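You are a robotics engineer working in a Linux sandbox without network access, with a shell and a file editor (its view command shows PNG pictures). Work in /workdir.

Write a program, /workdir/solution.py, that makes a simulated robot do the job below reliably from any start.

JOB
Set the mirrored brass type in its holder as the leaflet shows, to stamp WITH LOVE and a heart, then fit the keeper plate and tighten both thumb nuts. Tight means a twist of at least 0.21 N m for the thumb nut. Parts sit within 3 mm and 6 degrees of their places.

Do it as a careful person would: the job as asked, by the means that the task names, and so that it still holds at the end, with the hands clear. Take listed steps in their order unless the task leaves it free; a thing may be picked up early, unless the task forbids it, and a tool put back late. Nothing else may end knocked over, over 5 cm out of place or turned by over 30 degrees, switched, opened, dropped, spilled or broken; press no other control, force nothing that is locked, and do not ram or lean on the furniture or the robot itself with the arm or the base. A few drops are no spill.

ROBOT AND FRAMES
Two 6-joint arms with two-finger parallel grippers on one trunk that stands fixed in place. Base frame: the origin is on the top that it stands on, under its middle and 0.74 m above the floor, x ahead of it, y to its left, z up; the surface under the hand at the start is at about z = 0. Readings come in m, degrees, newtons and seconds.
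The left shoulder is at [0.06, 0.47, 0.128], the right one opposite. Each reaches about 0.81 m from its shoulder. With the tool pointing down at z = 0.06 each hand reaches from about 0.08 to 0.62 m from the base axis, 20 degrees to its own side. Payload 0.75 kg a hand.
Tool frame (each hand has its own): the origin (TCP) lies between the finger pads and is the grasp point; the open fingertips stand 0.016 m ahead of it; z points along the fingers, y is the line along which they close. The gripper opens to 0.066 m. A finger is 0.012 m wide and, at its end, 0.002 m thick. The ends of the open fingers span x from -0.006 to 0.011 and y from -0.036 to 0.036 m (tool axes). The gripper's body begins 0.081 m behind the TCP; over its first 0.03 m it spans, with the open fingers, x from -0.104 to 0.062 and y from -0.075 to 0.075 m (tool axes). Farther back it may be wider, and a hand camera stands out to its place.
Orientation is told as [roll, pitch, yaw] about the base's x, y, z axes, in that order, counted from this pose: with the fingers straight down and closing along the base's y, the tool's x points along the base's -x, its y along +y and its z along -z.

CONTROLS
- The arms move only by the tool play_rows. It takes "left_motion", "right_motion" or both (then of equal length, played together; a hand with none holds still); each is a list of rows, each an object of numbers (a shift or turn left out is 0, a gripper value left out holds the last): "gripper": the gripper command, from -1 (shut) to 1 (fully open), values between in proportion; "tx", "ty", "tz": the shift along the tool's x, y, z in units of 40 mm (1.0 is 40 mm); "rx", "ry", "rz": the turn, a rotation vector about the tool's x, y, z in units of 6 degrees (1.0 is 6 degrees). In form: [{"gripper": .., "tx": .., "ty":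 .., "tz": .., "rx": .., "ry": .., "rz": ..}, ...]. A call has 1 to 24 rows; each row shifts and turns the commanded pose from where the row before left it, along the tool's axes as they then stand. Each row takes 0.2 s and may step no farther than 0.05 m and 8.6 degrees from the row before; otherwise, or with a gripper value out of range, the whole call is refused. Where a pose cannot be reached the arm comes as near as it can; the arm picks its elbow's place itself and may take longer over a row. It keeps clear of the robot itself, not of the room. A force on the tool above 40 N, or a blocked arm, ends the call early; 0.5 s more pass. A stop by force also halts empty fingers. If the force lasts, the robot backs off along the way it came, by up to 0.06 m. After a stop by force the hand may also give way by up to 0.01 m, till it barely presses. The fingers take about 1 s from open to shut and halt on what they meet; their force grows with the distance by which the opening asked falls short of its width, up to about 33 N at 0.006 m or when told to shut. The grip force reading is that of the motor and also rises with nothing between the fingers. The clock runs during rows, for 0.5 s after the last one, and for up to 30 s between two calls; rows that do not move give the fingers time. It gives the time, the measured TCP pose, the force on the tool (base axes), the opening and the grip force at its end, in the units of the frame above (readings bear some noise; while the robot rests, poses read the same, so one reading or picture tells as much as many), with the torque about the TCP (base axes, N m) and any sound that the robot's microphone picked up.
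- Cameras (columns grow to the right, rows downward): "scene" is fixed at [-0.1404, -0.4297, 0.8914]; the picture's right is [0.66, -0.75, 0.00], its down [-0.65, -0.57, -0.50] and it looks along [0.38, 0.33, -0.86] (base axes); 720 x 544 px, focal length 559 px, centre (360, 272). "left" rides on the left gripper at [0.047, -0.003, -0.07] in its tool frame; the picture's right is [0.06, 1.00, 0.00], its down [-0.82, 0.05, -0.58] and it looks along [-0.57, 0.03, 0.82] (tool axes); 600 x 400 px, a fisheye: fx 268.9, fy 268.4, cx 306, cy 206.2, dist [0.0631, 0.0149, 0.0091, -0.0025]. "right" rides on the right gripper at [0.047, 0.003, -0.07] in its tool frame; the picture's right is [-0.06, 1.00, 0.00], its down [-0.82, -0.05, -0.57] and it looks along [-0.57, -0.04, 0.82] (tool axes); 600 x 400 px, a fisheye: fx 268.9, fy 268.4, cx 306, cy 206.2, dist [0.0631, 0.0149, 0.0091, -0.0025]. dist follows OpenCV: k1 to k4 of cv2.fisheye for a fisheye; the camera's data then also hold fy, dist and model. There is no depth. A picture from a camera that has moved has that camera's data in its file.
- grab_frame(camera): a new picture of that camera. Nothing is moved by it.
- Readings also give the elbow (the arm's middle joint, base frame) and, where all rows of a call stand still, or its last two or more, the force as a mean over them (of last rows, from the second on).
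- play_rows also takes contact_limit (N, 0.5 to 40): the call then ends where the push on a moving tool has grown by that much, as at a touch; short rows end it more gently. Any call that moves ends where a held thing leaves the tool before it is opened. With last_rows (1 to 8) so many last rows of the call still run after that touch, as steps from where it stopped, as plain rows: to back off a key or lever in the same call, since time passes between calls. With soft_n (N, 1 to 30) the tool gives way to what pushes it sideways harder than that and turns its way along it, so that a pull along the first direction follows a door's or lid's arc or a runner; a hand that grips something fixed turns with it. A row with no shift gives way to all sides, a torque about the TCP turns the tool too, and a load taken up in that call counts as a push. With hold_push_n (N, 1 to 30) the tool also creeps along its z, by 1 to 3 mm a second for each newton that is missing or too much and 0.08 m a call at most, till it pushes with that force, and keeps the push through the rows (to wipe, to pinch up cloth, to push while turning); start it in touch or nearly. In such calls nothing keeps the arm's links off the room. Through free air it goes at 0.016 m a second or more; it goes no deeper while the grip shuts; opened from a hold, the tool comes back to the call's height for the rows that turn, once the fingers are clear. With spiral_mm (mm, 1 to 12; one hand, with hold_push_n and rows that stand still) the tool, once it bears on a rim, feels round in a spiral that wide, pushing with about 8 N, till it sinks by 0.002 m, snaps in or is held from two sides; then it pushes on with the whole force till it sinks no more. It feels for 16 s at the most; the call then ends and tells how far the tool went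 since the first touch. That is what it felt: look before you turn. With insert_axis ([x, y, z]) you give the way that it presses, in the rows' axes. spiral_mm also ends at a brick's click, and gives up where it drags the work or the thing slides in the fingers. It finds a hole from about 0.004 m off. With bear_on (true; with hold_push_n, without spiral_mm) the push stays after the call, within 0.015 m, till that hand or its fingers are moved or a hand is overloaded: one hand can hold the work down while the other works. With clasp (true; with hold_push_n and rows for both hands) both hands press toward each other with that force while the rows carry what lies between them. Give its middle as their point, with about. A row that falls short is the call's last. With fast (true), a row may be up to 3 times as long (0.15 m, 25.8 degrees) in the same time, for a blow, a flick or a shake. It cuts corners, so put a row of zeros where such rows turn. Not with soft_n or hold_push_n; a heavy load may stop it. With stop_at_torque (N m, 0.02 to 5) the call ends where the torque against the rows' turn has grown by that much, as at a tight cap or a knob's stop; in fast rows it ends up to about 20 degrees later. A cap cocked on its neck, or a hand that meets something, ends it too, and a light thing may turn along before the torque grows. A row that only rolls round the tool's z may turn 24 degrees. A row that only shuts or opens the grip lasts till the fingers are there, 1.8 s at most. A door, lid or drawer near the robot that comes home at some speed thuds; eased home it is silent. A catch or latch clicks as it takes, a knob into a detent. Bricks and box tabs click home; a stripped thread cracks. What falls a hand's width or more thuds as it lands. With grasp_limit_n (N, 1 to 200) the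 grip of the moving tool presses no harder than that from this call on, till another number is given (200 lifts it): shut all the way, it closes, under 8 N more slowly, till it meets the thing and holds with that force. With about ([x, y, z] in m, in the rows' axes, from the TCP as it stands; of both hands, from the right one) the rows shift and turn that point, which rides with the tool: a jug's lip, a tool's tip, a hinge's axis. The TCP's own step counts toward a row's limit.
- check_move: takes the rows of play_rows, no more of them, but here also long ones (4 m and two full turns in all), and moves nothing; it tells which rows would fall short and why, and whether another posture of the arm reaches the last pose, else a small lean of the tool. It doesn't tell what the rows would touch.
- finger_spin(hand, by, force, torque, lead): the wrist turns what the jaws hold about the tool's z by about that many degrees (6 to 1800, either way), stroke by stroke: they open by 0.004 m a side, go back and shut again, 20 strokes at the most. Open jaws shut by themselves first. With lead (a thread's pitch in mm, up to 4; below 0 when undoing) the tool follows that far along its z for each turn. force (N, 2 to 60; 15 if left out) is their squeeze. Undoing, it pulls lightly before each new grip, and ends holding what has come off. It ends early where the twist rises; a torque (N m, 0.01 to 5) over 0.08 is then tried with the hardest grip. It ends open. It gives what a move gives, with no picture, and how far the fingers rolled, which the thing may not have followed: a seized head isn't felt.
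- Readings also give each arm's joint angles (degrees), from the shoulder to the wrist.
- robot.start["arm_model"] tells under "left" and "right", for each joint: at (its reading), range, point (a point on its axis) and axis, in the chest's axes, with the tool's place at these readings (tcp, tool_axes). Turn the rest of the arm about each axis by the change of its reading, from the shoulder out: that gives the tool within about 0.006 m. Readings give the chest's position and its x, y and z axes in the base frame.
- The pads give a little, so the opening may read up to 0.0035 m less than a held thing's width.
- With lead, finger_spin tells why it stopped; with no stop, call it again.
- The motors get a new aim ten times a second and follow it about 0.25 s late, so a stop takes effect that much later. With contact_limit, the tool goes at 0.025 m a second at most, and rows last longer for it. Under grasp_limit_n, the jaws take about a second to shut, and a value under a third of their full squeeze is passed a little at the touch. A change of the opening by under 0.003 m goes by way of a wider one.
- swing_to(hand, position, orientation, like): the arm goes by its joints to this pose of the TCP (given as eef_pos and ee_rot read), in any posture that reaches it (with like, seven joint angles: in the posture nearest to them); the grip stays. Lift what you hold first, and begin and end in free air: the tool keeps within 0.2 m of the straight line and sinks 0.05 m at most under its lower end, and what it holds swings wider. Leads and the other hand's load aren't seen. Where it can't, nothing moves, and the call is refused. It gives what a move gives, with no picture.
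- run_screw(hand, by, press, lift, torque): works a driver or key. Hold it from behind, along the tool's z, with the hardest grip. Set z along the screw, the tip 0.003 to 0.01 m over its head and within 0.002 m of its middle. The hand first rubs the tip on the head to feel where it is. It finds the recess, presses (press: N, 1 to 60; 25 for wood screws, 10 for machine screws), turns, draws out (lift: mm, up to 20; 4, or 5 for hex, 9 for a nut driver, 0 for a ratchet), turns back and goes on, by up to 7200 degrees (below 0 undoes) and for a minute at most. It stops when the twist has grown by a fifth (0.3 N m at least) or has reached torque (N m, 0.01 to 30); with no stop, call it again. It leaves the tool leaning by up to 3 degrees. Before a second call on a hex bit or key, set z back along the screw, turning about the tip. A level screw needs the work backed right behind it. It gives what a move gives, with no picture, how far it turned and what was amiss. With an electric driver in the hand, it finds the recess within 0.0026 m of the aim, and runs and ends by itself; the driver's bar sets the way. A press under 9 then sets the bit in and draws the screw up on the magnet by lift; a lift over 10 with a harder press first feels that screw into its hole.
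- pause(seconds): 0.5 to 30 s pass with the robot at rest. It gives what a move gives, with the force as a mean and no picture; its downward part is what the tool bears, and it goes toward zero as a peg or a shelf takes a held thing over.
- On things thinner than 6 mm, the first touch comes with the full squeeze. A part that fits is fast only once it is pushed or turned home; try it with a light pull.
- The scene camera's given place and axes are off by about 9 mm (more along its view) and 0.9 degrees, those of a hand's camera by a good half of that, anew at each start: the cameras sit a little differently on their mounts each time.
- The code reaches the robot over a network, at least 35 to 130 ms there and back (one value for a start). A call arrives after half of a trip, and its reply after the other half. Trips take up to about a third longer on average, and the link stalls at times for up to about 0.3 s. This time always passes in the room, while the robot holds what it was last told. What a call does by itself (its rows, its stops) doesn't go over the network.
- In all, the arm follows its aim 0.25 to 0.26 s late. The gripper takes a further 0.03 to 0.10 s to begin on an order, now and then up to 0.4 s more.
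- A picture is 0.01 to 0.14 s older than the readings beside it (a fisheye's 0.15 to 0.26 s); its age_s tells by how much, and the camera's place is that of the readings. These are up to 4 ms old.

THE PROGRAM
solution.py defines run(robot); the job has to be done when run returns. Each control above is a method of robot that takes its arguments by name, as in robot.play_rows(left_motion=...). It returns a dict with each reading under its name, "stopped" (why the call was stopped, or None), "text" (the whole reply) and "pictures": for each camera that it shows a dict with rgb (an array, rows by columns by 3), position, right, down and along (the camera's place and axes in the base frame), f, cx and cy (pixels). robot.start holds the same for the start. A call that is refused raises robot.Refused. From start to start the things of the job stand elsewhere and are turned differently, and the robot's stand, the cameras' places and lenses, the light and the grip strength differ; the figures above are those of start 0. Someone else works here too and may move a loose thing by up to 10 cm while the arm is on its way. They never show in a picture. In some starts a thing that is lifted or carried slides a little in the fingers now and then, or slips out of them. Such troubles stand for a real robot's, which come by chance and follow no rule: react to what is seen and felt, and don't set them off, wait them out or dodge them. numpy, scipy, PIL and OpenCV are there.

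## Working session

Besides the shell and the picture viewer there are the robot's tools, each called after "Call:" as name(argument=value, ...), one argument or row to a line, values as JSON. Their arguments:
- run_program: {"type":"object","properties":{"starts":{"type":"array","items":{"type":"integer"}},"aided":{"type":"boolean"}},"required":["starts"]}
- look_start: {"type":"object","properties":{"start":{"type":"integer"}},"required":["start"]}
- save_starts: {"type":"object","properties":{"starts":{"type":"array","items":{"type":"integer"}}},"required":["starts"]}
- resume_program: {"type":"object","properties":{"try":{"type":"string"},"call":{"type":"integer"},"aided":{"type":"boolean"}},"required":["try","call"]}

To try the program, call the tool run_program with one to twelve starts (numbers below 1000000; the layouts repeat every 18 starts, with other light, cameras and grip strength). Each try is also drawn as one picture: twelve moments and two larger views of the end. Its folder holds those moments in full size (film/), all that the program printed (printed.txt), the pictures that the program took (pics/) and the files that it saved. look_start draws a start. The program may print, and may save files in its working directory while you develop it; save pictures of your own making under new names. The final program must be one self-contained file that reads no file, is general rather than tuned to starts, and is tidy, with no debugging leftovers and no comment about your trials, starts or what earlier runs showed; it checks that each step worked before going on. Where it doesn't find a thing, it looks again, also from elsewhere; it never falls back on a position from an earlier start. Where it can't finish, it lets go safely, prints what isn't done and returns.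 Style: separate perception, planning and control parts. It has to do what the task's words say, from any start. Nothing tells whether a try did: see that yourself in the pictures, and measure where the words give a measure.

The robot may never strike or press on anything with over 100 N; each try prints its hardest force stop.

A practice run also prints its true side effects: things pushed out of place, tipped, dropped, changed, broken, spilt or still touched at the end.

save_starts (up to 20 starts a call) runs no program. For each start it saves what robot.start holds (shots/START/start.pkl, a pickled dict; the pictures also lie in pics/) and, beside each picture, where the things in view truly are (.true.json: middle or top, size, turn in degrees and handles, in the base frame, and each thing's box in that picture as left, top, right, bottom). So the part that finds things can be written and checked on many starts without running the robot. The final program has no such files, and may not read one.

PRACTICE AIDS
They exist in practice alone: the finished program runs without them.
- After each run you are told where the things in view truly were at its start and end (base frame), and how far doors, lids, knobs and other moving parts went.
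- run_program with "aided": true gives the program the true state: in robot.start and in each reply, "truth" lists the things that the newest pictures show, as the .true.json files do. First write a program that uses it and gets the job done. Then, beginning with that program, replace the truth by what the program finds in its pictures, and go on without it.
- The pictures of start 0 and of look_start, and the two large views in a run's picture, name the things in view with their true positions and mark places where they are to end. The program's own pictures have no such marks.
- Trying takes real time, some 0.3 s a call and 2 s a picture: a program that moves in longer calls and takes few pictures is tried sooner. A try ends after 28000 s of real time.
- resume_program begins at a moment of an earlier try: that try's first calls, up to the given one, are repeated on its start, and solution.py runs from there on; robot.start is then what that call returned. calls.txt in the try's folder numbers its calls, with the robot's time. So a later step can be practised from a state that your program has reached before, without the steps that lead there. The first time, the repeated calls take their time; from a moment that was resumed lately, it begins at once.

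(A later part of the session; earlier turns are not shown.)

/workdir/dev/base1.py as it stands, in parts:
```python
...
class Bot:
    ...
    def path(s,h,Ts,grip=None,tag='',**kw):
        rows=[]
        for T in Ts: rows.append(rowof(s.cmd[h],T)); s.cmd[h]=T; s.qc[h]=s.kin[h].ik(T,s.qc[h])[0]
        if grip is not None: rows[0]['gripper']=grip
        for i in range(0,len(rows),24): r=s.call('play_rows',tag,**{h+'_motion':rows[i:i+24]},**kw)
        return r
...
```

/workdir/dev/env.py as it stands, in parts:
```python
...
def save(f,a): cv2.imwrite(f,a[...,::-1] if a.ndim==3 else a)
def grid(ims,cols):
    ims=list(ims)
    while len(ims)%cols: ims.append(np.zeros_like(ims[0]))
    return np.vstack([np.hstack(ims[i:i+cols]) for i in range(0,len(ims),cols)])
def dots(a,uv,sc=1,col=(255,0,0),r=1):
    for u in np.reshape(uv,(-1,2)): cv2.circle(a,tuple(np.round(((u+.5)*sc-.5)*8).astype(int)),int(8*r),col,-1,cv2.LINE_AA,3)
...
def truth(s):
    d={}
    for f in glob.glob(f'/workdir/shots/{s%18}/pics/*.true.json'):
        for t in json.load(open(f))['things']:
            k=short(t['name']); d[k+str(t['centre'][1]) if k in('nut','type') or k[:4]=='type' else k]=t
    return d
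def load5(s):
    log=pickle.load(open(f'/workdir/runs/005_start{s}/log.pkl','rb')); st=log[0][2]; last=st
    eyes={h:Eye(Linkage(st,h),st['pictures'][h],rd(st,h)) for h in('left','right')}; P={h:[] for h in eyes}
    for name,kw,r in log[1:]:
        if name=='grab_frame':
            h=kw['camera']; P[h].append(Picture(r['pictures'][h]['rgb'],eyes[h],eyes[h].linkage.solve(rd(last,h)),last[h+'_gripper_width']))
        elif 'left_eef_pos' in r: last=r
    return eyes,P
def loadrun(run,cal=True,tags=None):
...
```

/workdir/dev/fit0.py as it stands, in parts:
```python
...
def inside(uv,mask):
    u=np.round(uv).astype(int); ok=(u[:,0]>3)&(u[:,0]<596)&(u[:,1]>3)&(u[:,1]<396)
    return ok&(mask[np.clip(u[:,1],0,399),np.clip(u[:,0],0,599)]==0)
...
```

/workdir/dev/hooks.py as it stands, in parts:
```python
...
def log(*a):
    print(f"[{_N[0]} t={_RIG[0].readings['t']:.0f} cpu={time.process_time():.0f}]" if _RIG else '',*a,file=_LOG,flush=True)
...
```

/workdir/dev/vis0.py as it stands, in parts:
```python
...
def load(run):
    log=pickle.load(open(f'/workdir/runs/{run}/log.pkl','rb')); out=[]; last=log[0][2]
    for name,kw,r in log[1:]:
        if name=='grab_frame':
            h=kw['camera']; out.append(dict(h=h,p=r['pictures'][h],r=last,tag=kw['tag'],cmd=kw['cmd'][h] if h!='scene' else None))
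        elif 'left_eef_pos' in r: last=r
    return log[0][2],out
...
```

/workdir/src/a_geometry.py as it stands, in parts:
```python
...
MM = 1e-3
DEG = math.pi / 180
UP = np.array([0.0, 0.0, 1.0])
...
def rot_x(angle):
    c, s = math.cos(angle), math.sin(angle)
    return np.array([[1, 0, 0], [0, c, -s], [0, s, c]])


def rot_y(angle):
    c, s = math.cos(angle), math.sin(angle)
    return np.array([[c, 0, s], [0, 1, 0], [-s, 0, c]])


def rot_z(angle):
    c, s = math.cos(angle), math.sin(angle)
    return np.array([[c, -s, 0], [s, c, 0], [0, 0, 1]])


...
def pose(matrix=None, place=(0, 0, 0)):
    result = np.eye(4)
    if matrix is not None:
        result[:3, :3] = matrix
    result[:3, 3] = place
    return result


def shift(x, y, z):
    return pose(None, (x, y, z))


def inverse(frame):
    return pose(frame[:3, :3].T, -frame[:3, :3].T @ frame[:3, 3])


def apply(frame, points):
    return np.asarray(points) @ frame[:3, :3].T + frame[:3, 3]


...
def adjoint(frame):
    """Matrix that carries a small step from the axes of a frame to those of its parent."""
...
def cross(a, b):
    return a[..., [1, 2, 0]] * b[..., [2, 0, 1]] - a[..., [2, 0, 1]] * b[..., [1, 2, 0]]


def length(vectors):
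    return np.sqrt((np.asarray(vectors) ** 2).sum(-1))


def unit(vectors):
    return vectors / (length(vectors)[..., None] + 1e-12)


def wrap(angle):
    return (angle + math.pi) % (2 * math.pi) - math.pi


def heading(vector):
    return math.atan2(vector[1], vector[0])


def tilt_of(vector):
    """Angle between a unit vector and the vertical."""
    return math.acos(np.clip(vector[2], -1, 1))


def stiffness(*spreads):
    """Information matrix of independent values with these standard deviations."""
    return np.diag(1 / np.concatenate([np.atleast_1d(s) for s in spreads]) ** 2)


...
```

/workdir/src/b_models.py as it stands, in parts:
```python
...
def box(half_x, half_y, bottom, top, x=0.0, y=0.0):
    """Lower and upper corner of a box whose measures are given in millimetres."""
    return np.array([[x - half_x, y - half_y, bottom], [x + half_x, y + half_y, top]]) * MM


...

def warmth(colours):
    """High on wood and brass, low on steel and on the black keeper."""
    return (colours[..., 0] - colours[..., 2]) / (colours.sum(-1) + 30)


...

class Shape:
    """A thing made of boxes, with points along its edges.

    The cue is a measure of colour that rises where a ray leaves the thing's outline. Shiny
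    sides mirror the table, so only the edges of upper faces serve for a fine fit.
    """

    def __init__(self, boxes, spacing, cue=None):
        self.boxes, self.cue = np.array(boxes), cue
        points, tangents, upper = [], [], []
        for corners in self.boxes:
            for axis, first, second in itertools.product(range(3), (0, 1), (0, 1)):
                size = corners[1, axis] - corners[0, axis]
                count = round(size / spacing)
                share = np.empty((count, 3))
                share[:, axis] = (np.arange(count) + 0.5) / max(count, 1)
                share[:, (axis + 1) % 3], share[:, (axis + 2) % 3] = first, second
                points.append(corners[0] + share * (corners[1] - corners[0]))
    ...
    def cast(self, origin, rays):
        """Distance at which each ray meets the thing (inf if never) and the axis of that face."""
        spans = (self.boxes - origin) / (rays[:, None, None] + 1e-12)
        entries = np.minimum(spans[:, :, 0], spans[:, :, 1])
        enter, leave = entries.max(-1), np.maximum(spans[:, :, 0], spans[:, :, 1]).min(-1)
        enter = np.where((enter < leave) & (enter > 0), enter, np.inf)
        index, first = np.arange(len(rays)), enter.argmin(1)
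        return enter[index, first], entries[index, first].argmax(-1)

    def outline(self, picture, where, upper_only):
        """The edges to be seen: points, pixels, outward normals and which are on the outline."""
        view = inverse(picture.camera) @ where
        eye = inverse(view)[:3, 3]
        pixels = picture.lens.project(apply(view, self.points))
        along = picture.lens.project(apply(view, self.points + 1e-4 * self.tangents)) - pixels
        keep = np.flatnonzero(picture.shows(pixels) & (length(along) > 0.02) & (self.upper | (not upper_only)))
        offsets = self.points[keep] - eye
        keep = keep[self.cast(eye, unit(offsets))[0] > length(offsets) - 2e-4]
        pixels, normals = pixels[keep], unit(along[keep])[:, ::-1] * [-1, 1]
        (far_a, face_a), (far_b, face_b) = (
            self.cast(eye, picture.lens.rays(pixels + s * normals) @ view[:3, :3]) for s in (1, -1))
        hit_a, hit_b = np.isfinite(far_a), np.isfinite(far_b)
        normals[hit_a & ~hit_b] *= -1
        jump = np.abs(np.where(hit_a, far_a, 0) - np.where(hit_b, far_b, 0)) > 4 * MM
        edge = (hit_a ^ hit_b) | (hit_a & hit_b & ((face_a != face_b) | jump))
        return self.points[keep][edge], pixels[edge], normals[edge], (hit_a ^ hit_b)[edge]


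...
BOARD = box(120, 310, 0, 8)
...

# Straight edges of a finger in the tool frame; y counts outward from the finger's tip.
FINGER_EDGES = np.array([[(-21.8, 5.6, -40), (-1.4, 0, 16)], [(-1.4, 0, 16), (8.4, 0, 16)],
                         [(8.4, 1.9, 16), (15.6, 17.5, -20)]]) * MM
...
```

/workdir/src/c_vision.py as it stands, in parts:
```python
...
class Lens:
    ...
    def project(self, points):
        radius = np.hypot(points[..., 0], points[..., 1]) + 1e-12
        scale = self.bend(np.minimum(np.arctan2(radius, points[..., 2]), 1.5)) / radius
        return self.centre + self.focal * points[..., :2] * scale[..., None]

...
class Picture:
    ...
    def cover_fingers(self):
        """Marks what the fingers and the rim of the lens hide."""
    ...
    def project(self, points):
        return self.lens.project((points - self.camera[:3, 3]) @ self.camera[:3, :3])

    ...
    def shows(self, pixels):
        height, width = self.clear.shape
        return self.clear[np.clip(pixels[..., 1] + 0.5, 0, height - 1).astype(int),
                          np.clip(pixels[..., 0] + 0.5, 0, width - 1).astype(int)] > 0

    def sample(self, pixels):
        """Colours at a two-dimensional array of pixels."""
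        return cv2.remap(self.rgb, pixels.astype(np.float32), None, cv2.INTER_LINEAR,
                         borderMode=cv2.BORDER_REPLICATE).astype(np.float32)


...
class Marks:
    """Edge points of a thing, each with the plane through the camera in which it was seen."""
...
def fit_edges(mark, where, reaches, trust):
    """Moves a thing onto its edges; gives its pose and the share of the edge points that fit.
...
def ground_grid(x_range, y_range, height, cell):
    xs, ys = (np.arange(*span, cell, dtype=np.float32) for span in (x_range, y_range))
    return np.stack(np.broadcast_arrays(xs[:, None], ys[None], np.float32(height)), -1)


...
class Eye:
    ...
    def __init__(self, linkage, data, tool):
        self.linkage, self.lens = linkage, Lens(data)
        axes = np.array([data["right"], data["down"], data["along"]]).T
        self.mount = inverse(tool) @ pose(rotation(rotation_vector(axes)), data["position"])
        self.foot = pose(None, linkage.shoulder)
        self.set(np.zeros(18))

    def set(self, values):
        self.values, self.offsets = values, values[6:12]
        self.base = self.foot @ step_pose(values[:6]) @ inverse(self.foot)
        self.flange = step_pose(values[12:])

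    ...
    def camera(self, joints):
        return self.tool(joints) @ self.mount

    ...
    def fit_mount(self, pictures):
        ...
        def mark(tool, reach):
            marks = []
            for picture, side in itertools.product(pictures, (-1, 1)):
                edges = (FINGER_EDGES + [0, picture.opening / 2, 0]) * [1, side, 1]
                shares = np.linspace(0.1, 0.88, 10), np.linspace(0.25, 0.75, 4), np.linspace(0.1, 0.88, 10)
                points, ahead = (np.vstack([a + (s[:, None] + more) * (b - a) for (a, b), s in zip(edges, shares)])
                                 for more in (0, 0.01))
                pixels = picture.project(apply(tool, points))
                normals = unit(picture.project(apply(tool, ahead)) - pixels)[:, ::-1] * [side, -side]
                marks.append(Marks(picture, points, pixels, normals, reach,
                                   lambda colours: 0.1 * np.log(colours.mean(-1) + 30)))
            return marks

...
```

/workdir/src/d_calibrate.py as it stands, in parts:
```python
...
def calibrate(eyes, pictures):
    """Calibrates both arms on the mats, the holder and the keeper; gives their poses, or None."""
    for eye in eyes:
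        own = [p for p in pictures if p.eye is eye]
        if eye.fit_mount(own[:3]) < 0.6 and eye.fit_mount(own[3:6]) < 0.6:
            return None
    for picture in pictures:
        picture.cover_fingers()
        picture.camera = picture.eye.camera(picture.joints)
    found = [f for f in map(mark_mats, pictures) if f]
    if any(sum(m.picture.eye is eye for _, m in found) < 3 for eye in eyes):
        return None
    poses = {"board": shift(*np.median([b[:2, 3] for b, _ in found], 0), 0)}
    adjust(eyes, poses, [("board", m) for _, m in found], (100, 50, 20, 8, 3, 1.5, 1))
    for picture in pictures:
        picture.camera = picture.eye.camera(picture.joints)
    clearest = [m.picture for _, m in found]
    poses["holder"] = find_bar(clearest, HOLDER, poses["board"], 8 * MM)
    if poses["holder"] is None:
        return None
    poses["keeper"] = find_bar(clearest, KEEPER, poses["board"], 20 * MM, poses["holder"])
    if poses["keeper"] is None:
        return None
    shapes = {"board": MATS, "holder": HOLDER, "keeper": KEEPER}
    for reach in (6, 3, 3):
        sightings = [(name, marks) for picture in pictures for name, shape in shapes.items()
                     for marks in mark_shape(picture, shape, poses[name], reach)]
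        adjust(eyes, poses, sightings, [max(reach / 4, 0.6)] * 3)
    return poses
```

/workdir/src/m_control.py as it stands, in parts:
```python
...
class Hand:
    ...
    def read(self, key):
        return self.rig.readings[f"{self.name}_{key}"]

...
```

View /tmp/m.png

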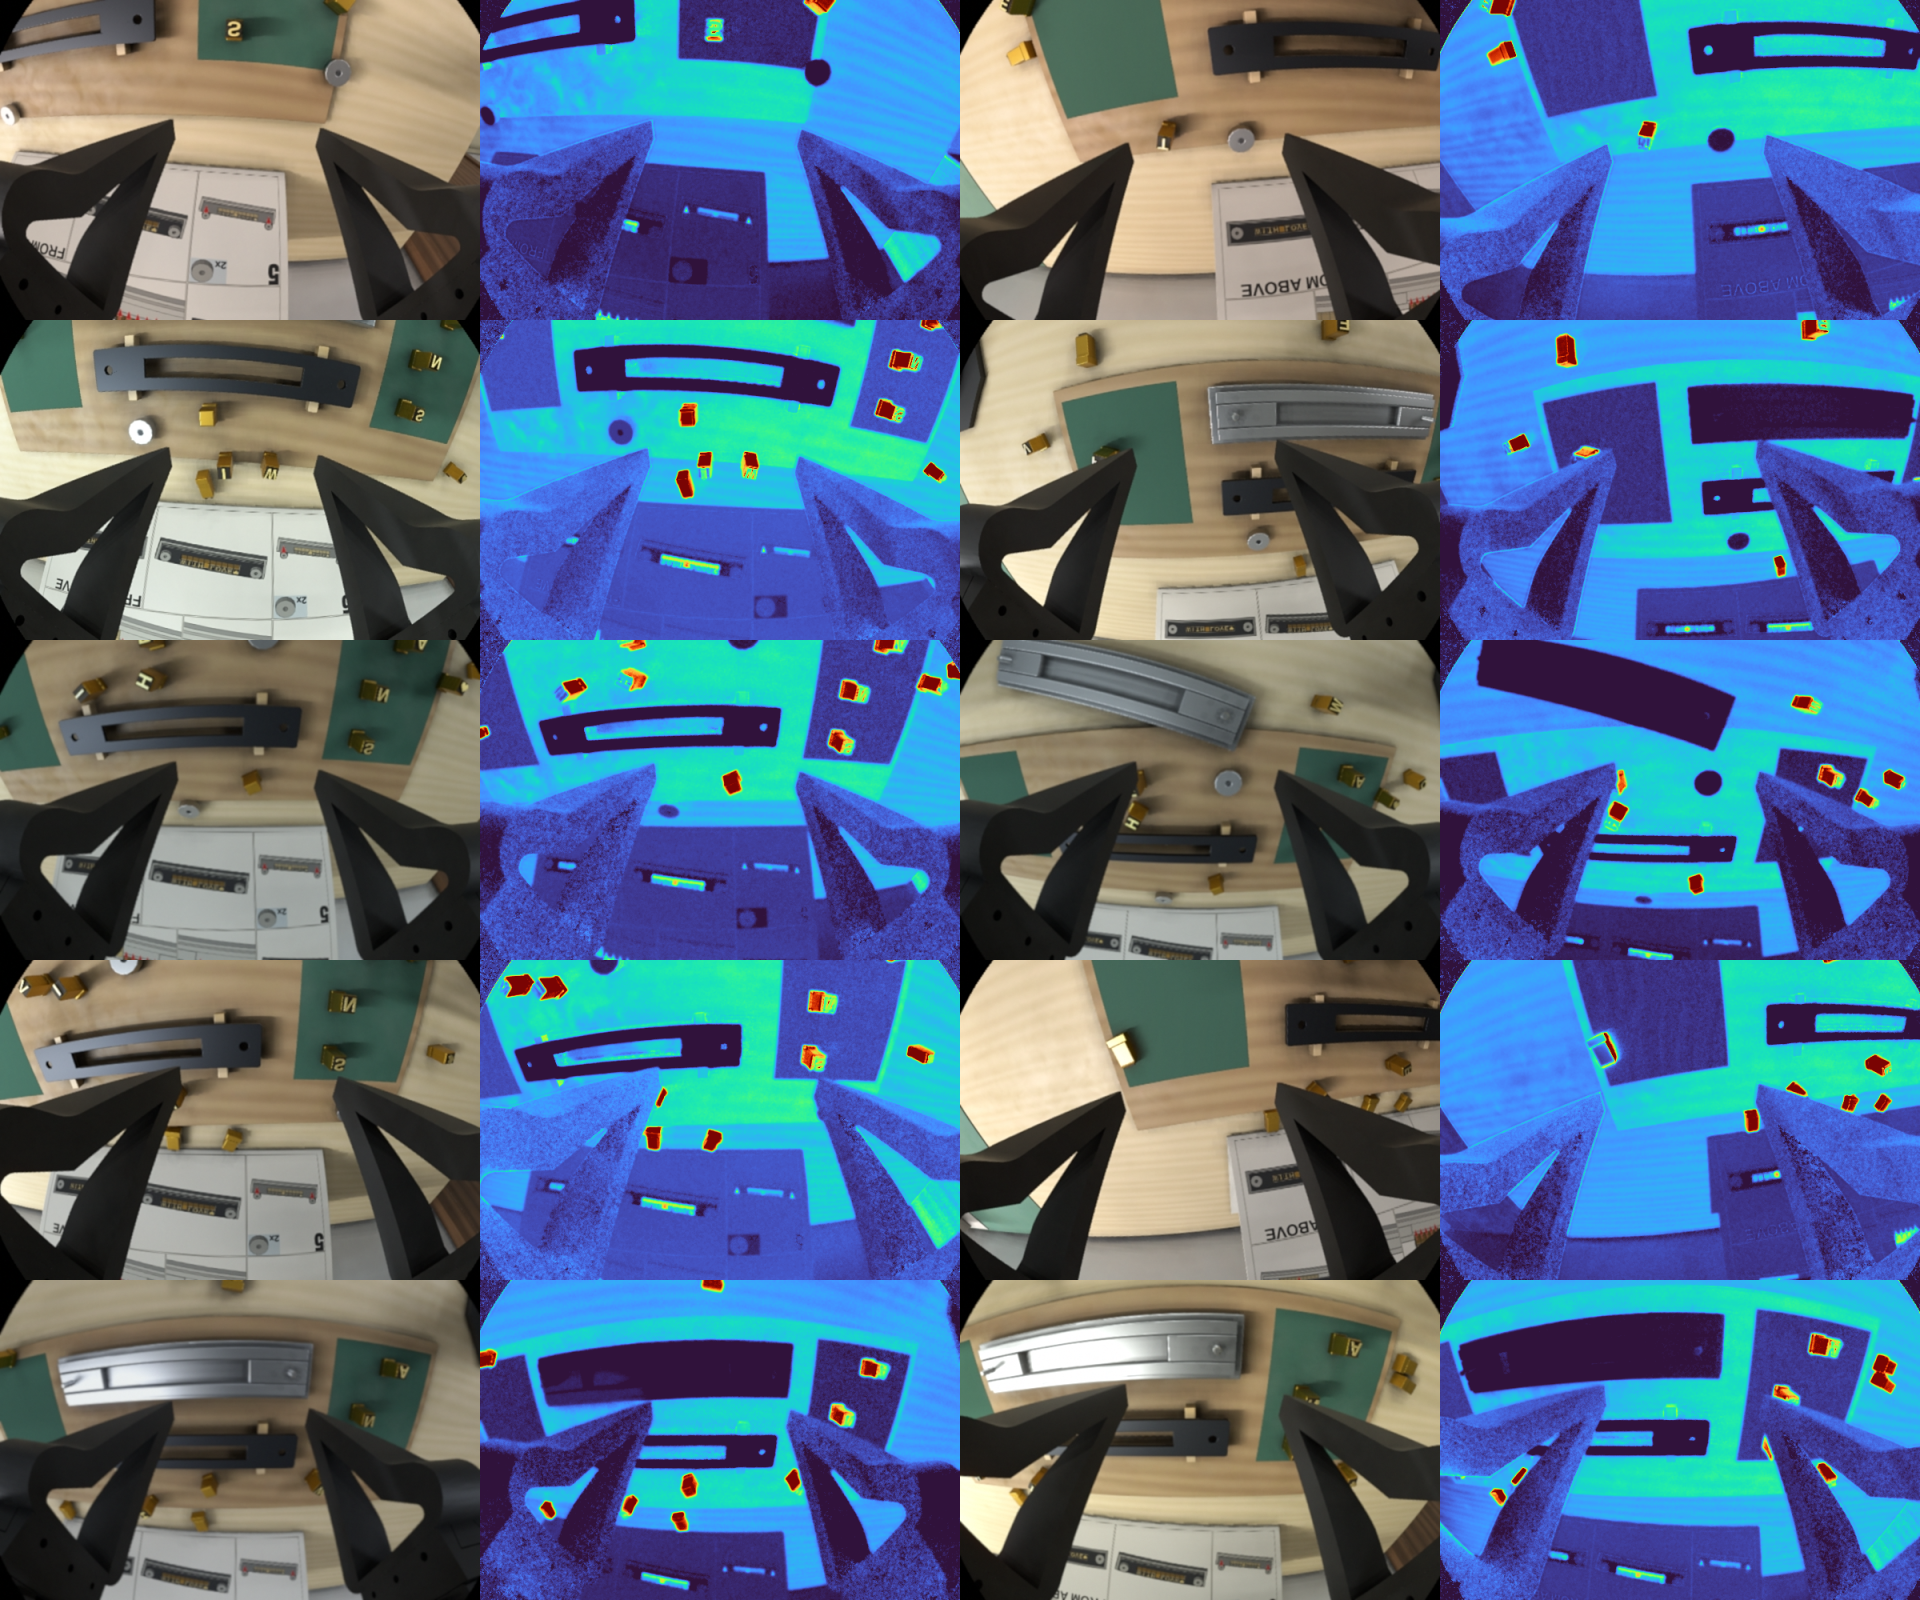

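```bash
cd /workdir; cat > dev/v4.py <<'E'
exec(open('/workdir/dev/env.py').read())
G={}
for run in ('007_start2','007_start9','008_start1','008_start15','008_start16','008_start6'):
    s=int(run.split('start')[1]); D,eyes,P=loadrun(run,tags=lambda t:t not in('survey','servo','leaf')); T=truth(s); W=D['W']
    for p in P:
        t=T[p.tag]
        if t['tilt'] or p.tag[:3]=='nut' or (s,p.tag)==(15,'h'): continue
        F=W@pose(rot_z((t['yaw']+90)*DEG),[*t['centre'][:2],t['foot_top_z'][1]])
        g=np.arange(120,-120,-1)*1e-4-.5e-4; pts=np.stack(np.broadcast_arrays(g[:,None],g[None],0.),-1)
        u=p.project(apply(F,pts)).astype(np.float32); a=cv2.remap(p.rgb,u,None,cv2.INTER_CUBIC)
        G.setdefault(p.tag,[]).append(a)
pickle.dump(G,open('/tmp/G.pkl','wb'))
ims=[]
for k,v in G.items():
    v=sorted(v,key=lambda a:-cv2.Laplacian(cv2.resize(a,(60,60)),cv2.CV_32F).std())
    for a in (v+v)[:2]:
        a=np.clip(a*(230/np.percentile(a,99)),0,255).astype(np.uint8)
        for i in range(20,240,50): a[i,::4]=a[::4,i]=(255,0,0)
        ims.append(a)
print({k:len(v) for k,v in G.items()}); save('/tmp/m.png',grid(ims,8))
E
python3 dev/v4.py
```

```text
{'blank': 4, 'o': 3, 'heart': 5, 's': 4, 't': 4, 'l': 4, 'e': 6, 'w': 4, 'i': 4, 'n': 3, 'v': 3, 'h': 3}
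```

View /tmp/m.png

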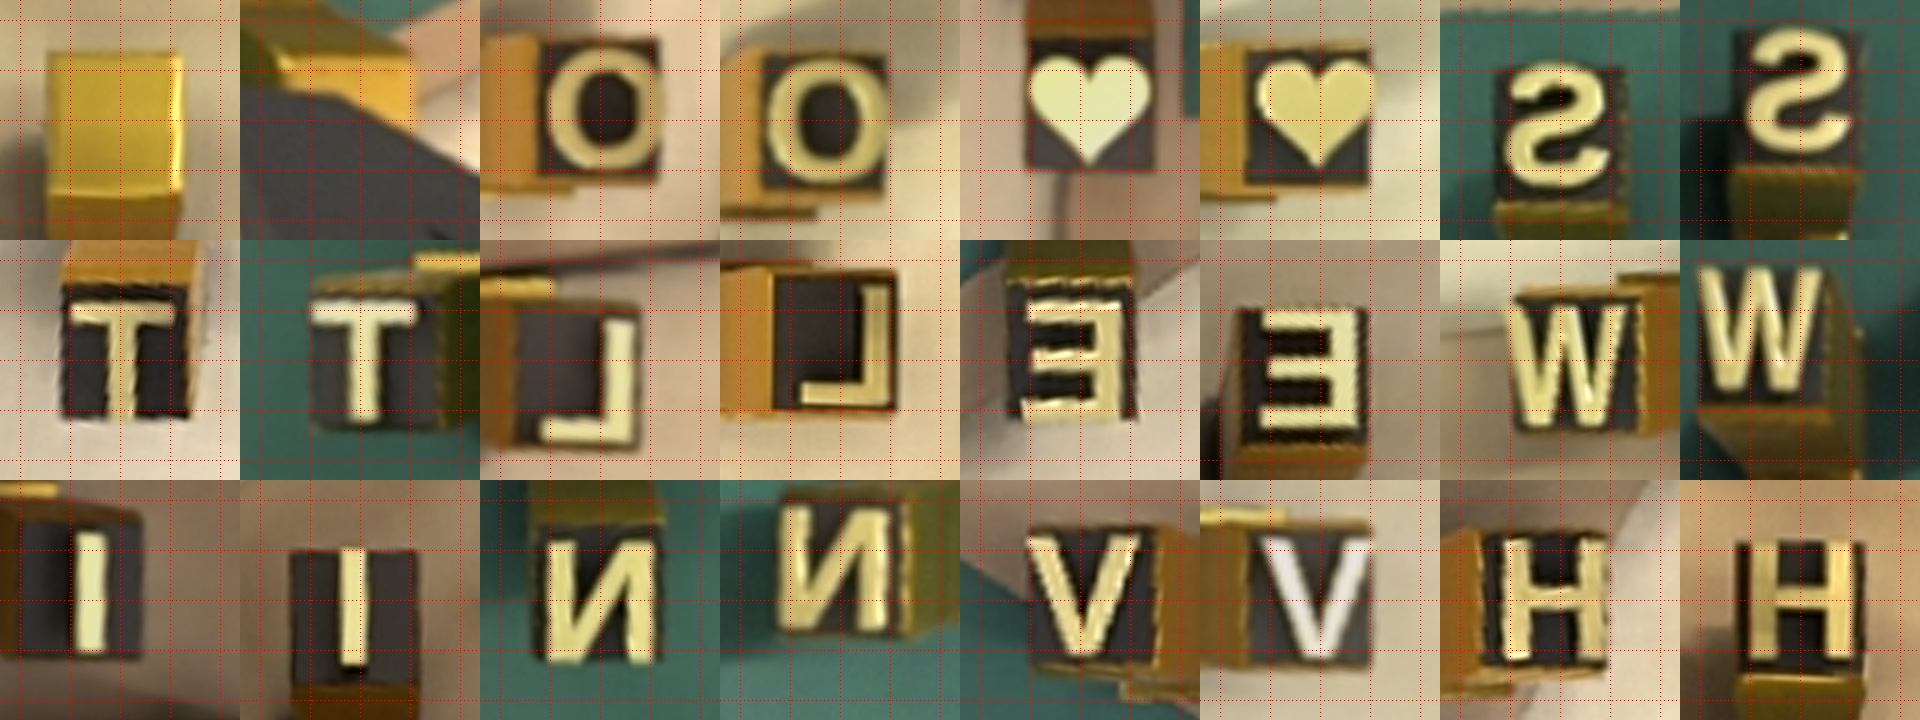

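```bash
cd /workdir; python3 - <<'E'
import re
s=open('src/b_models.py').read()
s=s.replace('''class Shape:
    """A thing made of boxes, with points along its edges.

    The cue is a measure of colour that rises where a ray leaves the thing's outline. Shiny
    sides mirror the table, so only the edges of upper faces serve for a fine fit.
    """

    def __init__(self, boxes, spacing, cue=None):
        self.boxes, self.cue = np.array(boxes), cue
''','''def yellowness(colours):
    """Far higher on brass than on anything else."""
    return np.log((0.3 * colours[..., 0] + 0.7 * colours[..., 1] + 12) / (colours[..., 2] + 12))


def brightness(colours):
    return np.log(colours.mean(-1) + 30)


class Shape:
    """A thing made of boxes, with points along its edges.

    The cue is a measure of colour that rises where a ray leaves the thing's outline. Sides of
    steel mirror the table, so that only the edges of upper faces serve for a fine fit. A black
    top does not count as part of the outline.
    """

    def __init__(self, boxes, spacing, cue, mirrors=True, black_top=False):
        self.boxes, self.cue, self.mirrors, self.black_top = np.array(boxes), cue, mirrors, black_top
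        self.height = self.boxes[:, 1, 2].max()
''')
s=s.replace('''        """Distance at which each ray meets the thing (inf if never) and the axis of that face."""
''','''        """Distance at which each ray meets the thing (inf if never) and the face that it meets.

        A face is told by its axis, or by 3 if it is the black top.
        """
''')
s=s.replace('''        return enter[index, first], entries[index, first].argmax(-1)
''','''        far, face = enter[index, first], entries[index, first].argmax(-1)
        if self.black_top:
            face[(face == 2) & (first == len(self.boxes) - 1) & (rays[:, 2] < 0)] = 3
        return far, face
''')
s=s.replace("outline(self, picture, where, upper_only)","outline(self, picture, where, fine)")
s=s.replace("""        keep = np.flatnonzero(picture.shows(pixels) & (length(along) > 0.02) & (self.upper | (not upper_only)))
""","""        keep = np.flatnonzero(picture.shows(pixels) & (length(along) > 0.02)
                              & (self.upper | (not (fine and self.mirrors))))
""")
s=s.replace("hit_a, hit_b = np.isfinite(far_a), np.isfinite(far_b)","hit_a, hit_b = np.isfinite(far_a) & (face_a < 3), np.isfinite(far_b) & (face_b < 3)")
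s=s.replace('''
# Straight edges of a finger''','''# The leaflet stands on its lower edge, which runs along y, and leans away from the robot.
LEAFLET = Shape([box(0.1, 210, 0, 297)], 10 * MM, warmth, mirrors=False)
LEAFLET_LEAN = pose(rot_y(27 * DEG))

# A block has its axes like the holder's when it is set; it is a foot with a narrower shank.
FOOT_HALF, SHANK_HALF, BLOCK_HALF, FOOT_TOP, GLYPH_TOP = 10 * MM, 7.5 * MM, 7 * MM, 7 * MM, 34 * MM
LETTER, BLANK = (Shape([box(9.9, 6.9, 0, 7), box(7.4, 6.9, 7, top)], 1.5 * MM,
                       lambda colours: -0.15 * yellowness(colours), False, top > 30)
                 for top in (32, 26))
ROW = ["W", "I", "T", "H", "blank", "L", "O", "V", "E", "heart"]  # from right to left
SYMMETRIC = {"I", "H", "O", "S", "N", "blank"}
PITCH = 14.3 * MM
NUT_RADIUS, NUT_BORE, NUT_HEIGHT = 14 * MM, 3.7 * MM, 13 * MM


def arc(x, y, half_x, half_y, first, last):
    angles = np.linspace(first, last, 16) * DEG
    return list(zip(x + half_x * np.cos(angles), y + half_y * np.sin(angles)))


# The middle lines of the letters as they print, in millimetres.
STROKES = {
    "W": [[(-4.9, 6), (-2.7, -6), (0, 5.5), (2.7, -6), (4.9, 6)]],
    "I": [[(0, -6), (0, 6)]],
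    "T": [[(0, -6), (0, 5)], [(-4.2, 5.2), (4.2, 5.2)]],
    "H": [[(-3.9, -6), (-3.9, 6)], [(3.9, -6), (3.9, 6)], [(-3.9, 0.1), (3.9, 0.1)]],
    "L": [[(-3.3, 6), (-3.3, -5.2), (3.6, -5.2)]],
    "O": [arc(0, 0, 4.6, 5.1, 0, 180) + arc(0, 0, 4.6, 5.1, 180, 360)],
    "V": [[(-4.4, 6), (0, -6), (4.4, 6)]],
    "E": [[(3.8, 5.2), (-3.7, 5.2), (-3.7, -5.2), (4, -5.2)], [(-3.7, 0.1), (3.2, 0.1)]],
    "heart": [[(0, -3.7)] + arc(2.8, 2.2, 2.1, 2.0, -45, 170) + arc(-2.8, 2.2, 2.1, 2.0, 10, 225)],
    "S": [arc(0, 2.6, 3.5, 2.5, 20, 255) + arc(0, -2.5, 3.9, 2.6, 80, -165)],
    "N": [[(-4, -6), (-4, 6), (-3.4, 6), (3.4, -6), (4, -6), (4, 6)]],
    "A": [[(-4.6, -6), (0, 6), (4.6, -6)], [(-3, -2), (3, -2)]],
}


class Glyph:
    """A mirrored letter on its block: a small picture of it, and points along its rim."""

    CELL = 0.4 * MM

    def __init__(self, name):
        fine = np.zeros((164, 164), np.uint8)
        lines = [np.round(np.array(line)[:, ::-1] * 10 + 81.5).astype(np.int32)[:, ::-1]
                 for line in STROKES[name]]
        cv2.polylines(fine, lines, False, 1, 24)
        if name == "heart":
            cv2.fillPoly(fine, lines, 1)
        fine[:22] = fine[-22:] = 0
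        soft = cv2.GaussianBlur(fine.astype(np.float32), None, 5)
        self.image = cv2.resize(soft, (41, 41), interpolation=cv2.INTER_AREA)[4:-4, 4:-4]
        rim = np.vstack(cv2.findContours(fine, cv2.RETR_LIST, cv2.CHAIN_APPROX_NONE)[0])[::12, 0, ::-1]
        slope = np.stack(np.gradient(soft), -1)[rim[:, 0], rim[:, 1]]
        self.points = np.column_stack([(rim - 81.5) * 0.1 * MM, np.full(len(rim), GLYPH_TOP)])
        self.normals = np.column_stack([-unit(slope), np.zeros(len(rim))])


GLYPHS = {name: Glyph(name) for name in STROKES}

# Straight edges of a finger''')
s=s.replace("np.round(np.array(line)[:, ::-1] * 10 + 81.5).astype(np.int32)[:, ::-1]\n                 for line in STROKES[name]]","np.round(np.array(line) * 10 + 81.5).astype(np.int32) for line in STROKES[name]]")
open('src/b_models.py','w').write(s)
s=open('src/c_vision.py').read()
s=s.replace("lambda colours: 0.1 * np.log(colours.mean(-1) + 30)))","lambda colours: 0.1 * brightness(colours)))")
s=s.replace('''        self.foot = pose(None, linkage.shoulder)
''','''        self.foot = pose(None, linkage.shoulder)
        self.wood = 0.2  # yellowness of the table in this camera
''')
open('src/c_vision.py','w').write(s)
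s=open('src/d_calibrate.py').read()
s=s.replace('''            return None
    for picture in pictures:
        picture.cover_fingers()''','''            return None
        eye.wood = np.median([yellowness(p.rgb[20:180:8, 60:540:8].astype(float)) for p in own])
    for picture in pictures:
        picture.cover_fingers()''')
open('src/d_calibrate.py','w').write(s)
E
cat > src/e_things.py <<'E'


# ======================================================================================
# Perception: blocks, nuts and the leaflet
# ======================================================================================

ON_TABLE = stiffness([6 * MM] * 2, 0.1 * MM, [0.1 * DEG] * 2, 10 * DEG)


def trust_in_world(where, trust):
    """Carries an information matrix from the world's axes into those of a thing."""
    turn = adjoint(pose(where[:3, :3]))
    return turn.T @ trust @ turn


def rest_poses(shape):
    """Poses in which a block rests with its middle over the origin: standing, flat, on edge."""
    lean = math.atan2(FOOT_HALF - SHANK_HALF, shape.height - FOOT_TOP)
    poses = []
    for turn in np.eye(3), rot_z(90 * DEG) @ rot_x(90 * DEG), rot_y(90 * DEG + lean):
        middle, corners = turn[:, 2] * shape.height / 2, shape.points @ turn.T
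        poses.append(pose(turn, (-middle[0], -middle[1], -corners[:, 2].min())))
    return poses


class Block:
    """A type block; its name is None till its letter has been read."""

    def __init__(self, shape, where):
        self.shape, self.pose = shape, where
        self.name = "blank" if shape is BLANK else None
        self.sure = False

    @property
    def middle(self):
        return apply(self.pose, (0, 0, self.shape.height / 2))

    @property
    def standing(self):
        return tilt_of(self.pose[:3, 2]) < 20 * DEG

    def hides(self, picture, rays):
        """Which of these rays of a camera pass through the block or very close to it."""
        local = inverse(self.pose)
        return np.isfinite(BLOCK_HULLS[self.shape].cast(apply(local, picture.camera[:3, 3]),
                                                        rays @ local[:3, :3].T)[0])


BLOCK_HULLS = {shape: Shape(shape.boxes + [[-0.7 * MM] * 3, [0.7 * MM] * 3], 1, None)
               for shape in (LETTER, BLANK)}


def brass_vote(colours, wood):
    """From -1 to 1; glare tells nothing."""
    vote = np.clip((yellowness(colours) - wood - 0.36) / 0.14, -1, 1)
    return np.where(colours[..., 1] > 248, np.maximum(vote, 0), vote)


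def block_votes(picture, pixels, others):
    """Votes for brass and for a letter's face at these pixels; other blocks tell nothing."""
    colours = picture.sample(pixels)
    yellow, light = yellowness(colours) - picture.eye.wood, colours.mean(-1)
    dark = np.clip((0.55 - light / np.percentile(light, 75)) / 0.15, -1, 1)
    pale = np.clip((0.2 - np.abs(yellow - 0.35)) / 0.06, -1, 0.6)
    face = np.maximum(np.minimum(dark, np.clip((0.65 - yellow) / 0.15, -1, 1)), pale)
    shown = picture.shows(pixels)
    if others:
        low, high = pixels.min((0, 1)), pixels.max((0, 1))
        axes = [np.linspace(low[k], high[k], 64) for k in (0, 1)]
        rays = picture.rays(np.stack(np.meshgrid(*axes, indexing="ij"), -1).reshape(-1, 2))
        hidden = np.any([other.hides(picture, rays) for other in others], 0).reshape(64, 64)
        cells = np.round((pixels - low) / (high - low) * 63).astype(int)
        shown &= ~hidden[cells[..., 0], cells[..., 1]]
    return brass_vote(colours, picture.eye.wood) * shown, face * shown


def window(picture, centre, half, cell):
    """Pixels of a square round a point, with half as its size and cell as its step there."""
    scale = picture.lens.focal[0] / length(centre - picture.camera[:3, 3])
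    steps = np.arange(-half, half + cell / 2, cell) * scale
    return (picture.project(centre) + np.stack(np.meshgrid(steps, steps), -1)).reshape(-1, 2)


def cover_scores(picture, guesses, offsets, others):
    """How well each guess (shape, pose), shifted by each offset, covers a block in the picture.

    The result is the area in square millimetres that agrees less the area that does not.
    """
    centre = np.mean([apply(where, (0, 0, shape.height / 2)) for shape, where in guesses], 0)
    pixels = window(picture, centre, 24 * MM, 1.5 * MM)
    moved = picture.project(centre + offsets) - picture.project(centre)
    votes = np.hstack(block_votes(picture, pixels + moved[:, None], others))
    rays, masks = picture.rays(pixels), []
    for shape, where in guesses:
        local = inverse(where)
        far, face = shape.cast(apply(local, picture.camera[:3, 3]), rays @ local[:3, :3].T)
        masks.append(np.concatenate([np.isfinite(far) & (face < 3), np.isfinite(far) & (face == 3)]))
    return np.array(masks, np.float32) @ votes.T.astype(np.float32) * 1.5 ** 2


def best_views(pictures, point, count):
    """The nearest pictures that show the surroundings of a point, from as many sides as may be."""
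    around = point + np.vstack([np.eye(3), -np.eye(3)]) * 12 * MM
    views = [p for p in pictures if p.shows(p.project(around)).sum() >= 5]
    chosen = []
    while views and len(chosen) < count:
        def merit(picture):
            ray = picture.camera[:3, 3] - point
            alike = max((unit(ray) @ unit(c.camera[:3, 3] - point) for c in chosen), default=0)
            return length(ray) * (1 + max(alike, 0) ** 8)
        chosen.append(min(views, key=merit))
        views.remove(chosen[-1])
    return chosen


def mark_rim(picture, points, normals, where, reach, cue):
    """Seeks a flat rim that is given by points and their outward normals."""
    pixels = picture.project(apply(where, points))
    along = picture.project(apply(where, points + 1e-4 * cross(UP, normals))) - pixels
    keep = picture.shows(pixels) & ((picture.camera[:3, 3] - where[:3, 3]) @ where[:3, 2] > 0)
    return Marks(picture, points[keep], pixels[keep], unit(along[keep])[:, ::-1] * [-1, 1], reach, cue)


def fit_block(pictures, block, reaches, trust):
    """Moves a block onto its edges and its letter; gives the share of the edges that fit."""
    def mark(where, reach):
        marks = []
        for picture in pictures:
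            points, pixels, normals, outer = block.shape.outline(picture, where, True)
            marks.append(Marks(picture, points[outer], pixels[outer], normals[outer], reach, block.shape.cue))
            facing = unit(picture.camera[:3, 3] - block.middle) @ where[:3, 2]
            if block.name in GLYPHS and reach <= 3 and facing > 0.6:
                glyph = GLYPHS[block.name]
                marks.append(mark_rim(picture, glyph.points, glyph.normals, where, reach,
                                      lambda colours: -0.1 * brightness(colours)))
        return marks

    block.pose, share = fit_edges(mark, block.pose, reaches, trust)
    return share


def read_letter(pictures, where, quarters=(0, 1, 2, 3), names=GLYPHS):
    """Likeness of a block's face to each letter, and the block's pose if it were that letter."""
    steps = np.arange(-21, 22) * Glyph.CELL
    face = np.stack(np.broadcast_arrays(steps[:, None], steps[None], GLYPH_TOP), -1)
    best = {name: (-1.0, where) for name in names}
    for quarter, nudge in itertools.product(quarters, (-6, 0, 6)):
        turned = where @ pose(rot_z((90 * quarter + nudge) * DEG))
        points, image = apply(turned, face), 0
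        for picture in pictures:
            light = picture.sample(picture.project(points)).mean(-1)
            image = image + light / light.std() / length(picture.camera[:3, 3] - points[21, 21]) ** 3
        for name in names:
            scores = cv2.matchTemplate(image.astype(np.float32), GLYPHS[name].image, cv2.TM_CCOEFF_NORMED)
            if scores.max() > best[name][0]:
                offset = (np.array(np.unravel_index(scores.argmax(), scores.shape)) - 5) * Glyph.CELL
                best[name] = float(scores.max()), turned @ shift(*offset, 0)
    return best


def search_block(pictures, seed, ground, others):
    """The block that best explains the brass round a seed, and the mean area that it explains."""
    views = best_views(pictures, seed, 5)
    if not views:
        return None, 0.0
    others = [other for other in others if length(other.middle - seed) < 90 * MM]
    places = ground_grid((-12 * MM, 13 * MM), (-12 * MM, 13 * MM), 0, 2 * MM).reshape(-1, 3) + seed
    places[:, 2] = ground(places)
    origin = places[len(places) // 2]
    guesses = [(shape, pose(rot_z(yaw * DEG), origin) @ rest)
               for shape in (LETTER, BLANK) for kind, rest in enumerate(rest_poses(shape))
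               for yaw in range(0, 360 if kind else 180, 15)]
    scores = sum(cover_scores(view, guesses, places - origin, others) for view in views)
    found = []
    for index in np.argsort(-scores.max(1))[:4]:
        shape, where = guesses[index]
        block = Block(shape, shift(*places[scores[index].argmax()] - origin) @ where)
        fit_block(views, block, (4, 2.5), trust_in_world(block.pose, ON_TABLE))
        found.append(block)
    fitted = [(block.shape, block.pose) for block in found]
    areas = np.mean([cover_scores(view, fitted, np.zeros((1, 3)), others) for view in views], 0)[:, 0]
    return found[areas.argmax()], float(areas.max())


def find_blocks(pictures, area, ground, known):
    """Finds the blocks in an area (ranges of x and y) that are not among the known ones."""
    grid = ground_grid(*area, 0, 4 * MM)
    grid[..., 2] = ground(grid) + 9 * MM
    votes, count = 0, 0
    for picture in pictures:
        pixels = picture.project(grid)
        shown = picture.shows(pixels)
        votes = votes + (brass_vote(picture.sample(pixels), picture.eye.wood) > 0) * shown
        count = count + shown
    votes = cv2.blur((votes / (count + 0.2)).astype(np.float32), (2, 2))
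    seeds = list(grid[votes > 0.5][np.argsort(-votes[votes > 0.5])])
    blocks = []
    while seeds:
        seed = seeds.pop(0)
        if any(box_distance(apply(inverse(b.pose), seed), b.shape.boxes).min() < 6 * MM for b in known + blocks):
            continue
        block, size = search_block(pictures, seed, ground, known + blocks)
        if size > 150:
            block.size = size
            blocks.append(block)
        seeds = [s for s in seeds if length(s - seed) > 10 * MM]
    return blocks
E
python3 - <<'E'
s=open('/workdir/src/b_models.py').read()
s=s.replace('''def warmth(colours):''','''def box_distance(points, boxes):
    """Distance of each point from each box (the last axis); negative inside."""
    points = np.asarray(points)[..., None, :]
    beyond = np.maximum(boxes[:, 0] - points, points - boxes[:, 1])
    return length(np.maximum(beyond, 0)) + np.minimum(beyond.max(-1), 0)


def warmth(colours):''')
open('/workdir/src/b_models.py','w').write(s)
E
cat >> dev/env.py <<'E'
SURV=['007_start2','007_start9','008_start1','008_start15','008_start16','008_start6','006_start4']+[f'005_start{s}' for s in(3,5,7,8,10,11)]
def loadsurvey(run):
    "calibrated survey (cached): eyes, pictures, poses, W, truth"
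    s=int(run.split('start')[1]); f=f'/tmp/sv_{run}.pkl'
    if run[:3]=='005': eyes,P=load5(s); P=P['left']+P['right']
    else: D,eyes,P=loadrun(run,False,lambda t:t in('survey',None))
    if os.path.exists(f):
        ps,E,C=pickle.load(open(f,'rb'))
        for h,e in eyes.items(): e.set(E[h][0]); e.mount,e.wood=E[h][1:]
        for p,c in zip(P,C): p.camera=c; p.cover_fingers()
    else:
        ps=calibrate(list(eyes.values()),P); pickle.dump((ps,{h:(e.values,e.mount,e.wood) for h,e in eyes.items()},[p.camera for p in P]),open(f,'wb'))
    T=truth(s); kc=np.array(T['keeper']['centre']); W=pose(rot_z(heading(ps['board'][:3,0]))); W[:2,3]=(ps['keeper'][:3,3]-W[:3,:3]@kc)[:2]
    return eyes,P,ps,W,T
def groundof(ps): return lambda p: np.where((np.abs(apply(inverse(ps['board']),p)[...,:2])<BOARD[1,:2]).all(-1),8*MM,0.)
def wire(a,p,shape,where,sc=1,o=(0,0),col=(255,0,0)):
    _,px,_,outer=shape.outline(p,where,False); dots(a,px[outer]-o,sc,col,.8); dots(a,px[~outer]-o,sc,(0,255,255),.6)
E
cat > dev/v5.py <<'E'
exec(open('/workdir/dev/env.py').read())
for run in (sys.argv[1:] or SURV):
    eyes,P,ps,W,T=loadsurvey(run); t0=time.process_time()
    B=find_blocks(P,((-.06,ps['board'][0,3]+.19),(-.55,.55)),groundof(ps),[]); t1=time.process_time()
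    out=[]; left={k:t for k,t in T.items() if k not in('holder','keeper') and k[:3] not in('nut','typ')}
    for b in B:
        k=min(T,key=lambda k:length(apply(W,T[k]['centre'])-b.middle)); t=T[k]; e=length((apply(W,t['centre'])-b.middle)[:2])*1e3; left.pop(k,None)
        tl=round(tilt_of(b.pose[:3,2])/DEG); nm=b.name; sc=''
        if b.standing and not nm:
            r=read_letter(best_views(P,b.middle+.017*UP,3),b.pose); o=sorted(r,key=lambda n:-r[n][0]); nm=o[0]; sc=f"{r[o[0]][0]:.2f}/{r[o[1]][0]:.2f}"; b.pose=r[nm][1]
            dy=wrap(heading(b.pose[:3,0])-(t['yaw']+90)*DEG)/DEG
            if nm in SYMMETRIC: dy=(dy+90)%180-90
            sc+=f' {dy:.0f}°'
        bad=e>3.5 or abs(tl-t['tilt'])>2 or (nm or k).lower()!=k or (k=='blank')!=(nm=='blank')
        out.append(f"{'**' if bad else ''}{k}:{nm} {tl}/{t['tilt']} {e:.1f} {b.size:.0f} {sc}" if bad or len(sys.argv)>1 else f"{k} {b.size:.0f} {sc}")
    print(run,len(P),f'{t1-t0:.1f}s','MISSED' if left else '',list(left),'; '.join(out))
E
python3 dev/v5.py 008_start6 008_start16
```

```text
008_start6 22 18.2s  [] **i:T 0/0 0.9 433 0.75/0.74 -3°; t:None 90/90 1.5 520 ; **w:None 90/95 1.8 490 ; e:E 0/0 1.5 429 0.66/0.55 5°; blank:blank 90/90 1.7 357 ; v:None 90/90 0.8 598 ; o:O 0/0 1.3 318 0.51/0.47 -2°; heart:heart 0/0 0.7 415 0.93/0.70 -0°; **l:T 0/0 0.2 446 0.55/0.52 2°; h:H 0/0 1.0 300 0.92/0.71 3°; s:S 0/0 0.6 190 0.95/0.72 -2°; **nut0.138:A 0/0 102.3 161 0.96/0.89 63°
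008_start16 22 19.8s  [] blank:blank 0/0 0.2 432 ; h:H 0/0 1.0 514 0.78/0.58 -1°; **l:blank 98/95 3.6 475 ; w:W 0/0 0.2 388 0.89/0.54 -1°; **i:blank 90/90 3.0 617 ; **heart:blank 90/90 3.5 483 ; o:O 0/0 0.9 426 0.60/0.46 9°; e:E 0/0 0.3 311 0.91/0.66 -0°; t:T 0/0 0.3 268 0.87/0.72 1°; v:V 0/0 0.8 343 0.93/0.81 -0°; **w:A 0/0 160.3 187 0.95/0.87 31°; **w:S 0/0 52.6 184 0.96/0.70 35°
```

```bash
cd /workdir; cat > dev/v6.py <<'E'
exec(open('/workdir/dev/env.py').read())
ims=[]
for run in sys.argv[2:]:
    s=int(run.split('start')[1]); D,eyes,P=loadrun(run,tags=lambda t:t not in('survey','servo','leaf')); T=truth(s); W=D['W']; ps=D['poses']
    E=loadsurvey(run)[0]
    for h in eyes: eyes[h].wood=E[h].wood
    for k in dict.fromkeys(p.tag for p in P):
        t=T[k]
        if k[:3]=='nut' or (t['tilt']>0)!=(sys.argv[1]=='L') or (s,k)==(15,'h'): continue
        V=[p for p in P if p.tag==k]; c=apply(W,t['centre'])
        b,size=search_block(V,c*[1,1,0]+[0,0,.015],groundof(ps),[])
        if b is None: continue
        sc=''
        if b.standing and not b.name:
            r=read_letter(V,b.pose); o=sorted(r,key=lambda n:-r[n][0]); b.name=o[0]; b.pose=r[o[0]][1]; sc=f"{r[o[0]][0]:.2f}/{r[o[1]][0]:.2f}"
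        sh=fit_block(V,b,(4,2.5,2),trust_in_world(b.pose,ON_TABLE))
        for p in V[:2]:
            u=p.project(b.middle).round().astype(int); o=u-56
            a=cv2.resize(cv2.copyMakeBorder(p.rgb,80,80,80,80,cv2.BORDER_CONSTANT)[u[1]+24:u[1]+136,u[0]+24:u[0]+136],None,fx=3,fy=3,interpolation=cv2.INTER_CUBIC)
            wire(a,p,b.shape,b.pose,3,o)
            if b.name in GLYPHS: dots(a,p.project(apply(b.pose,GLYPHS[b.name].points))-o,3,(0,0,255),.7)
            cv2.putText(a,f"{k}{t['tilt']} {b.name} {tilt_of(b.pose[:3,2])/DEG:.0f} {size:.0f} {sh:.2f} {sc}",(2,14),0,.5,(255,255,255),1); ims.append(a)
save('/tmp/m.png',grid(ims[:20],5))
E
python3 dev/v6.py L 008_start16 008_start6 007_start2 007_start9
```

```text
(no output)
```

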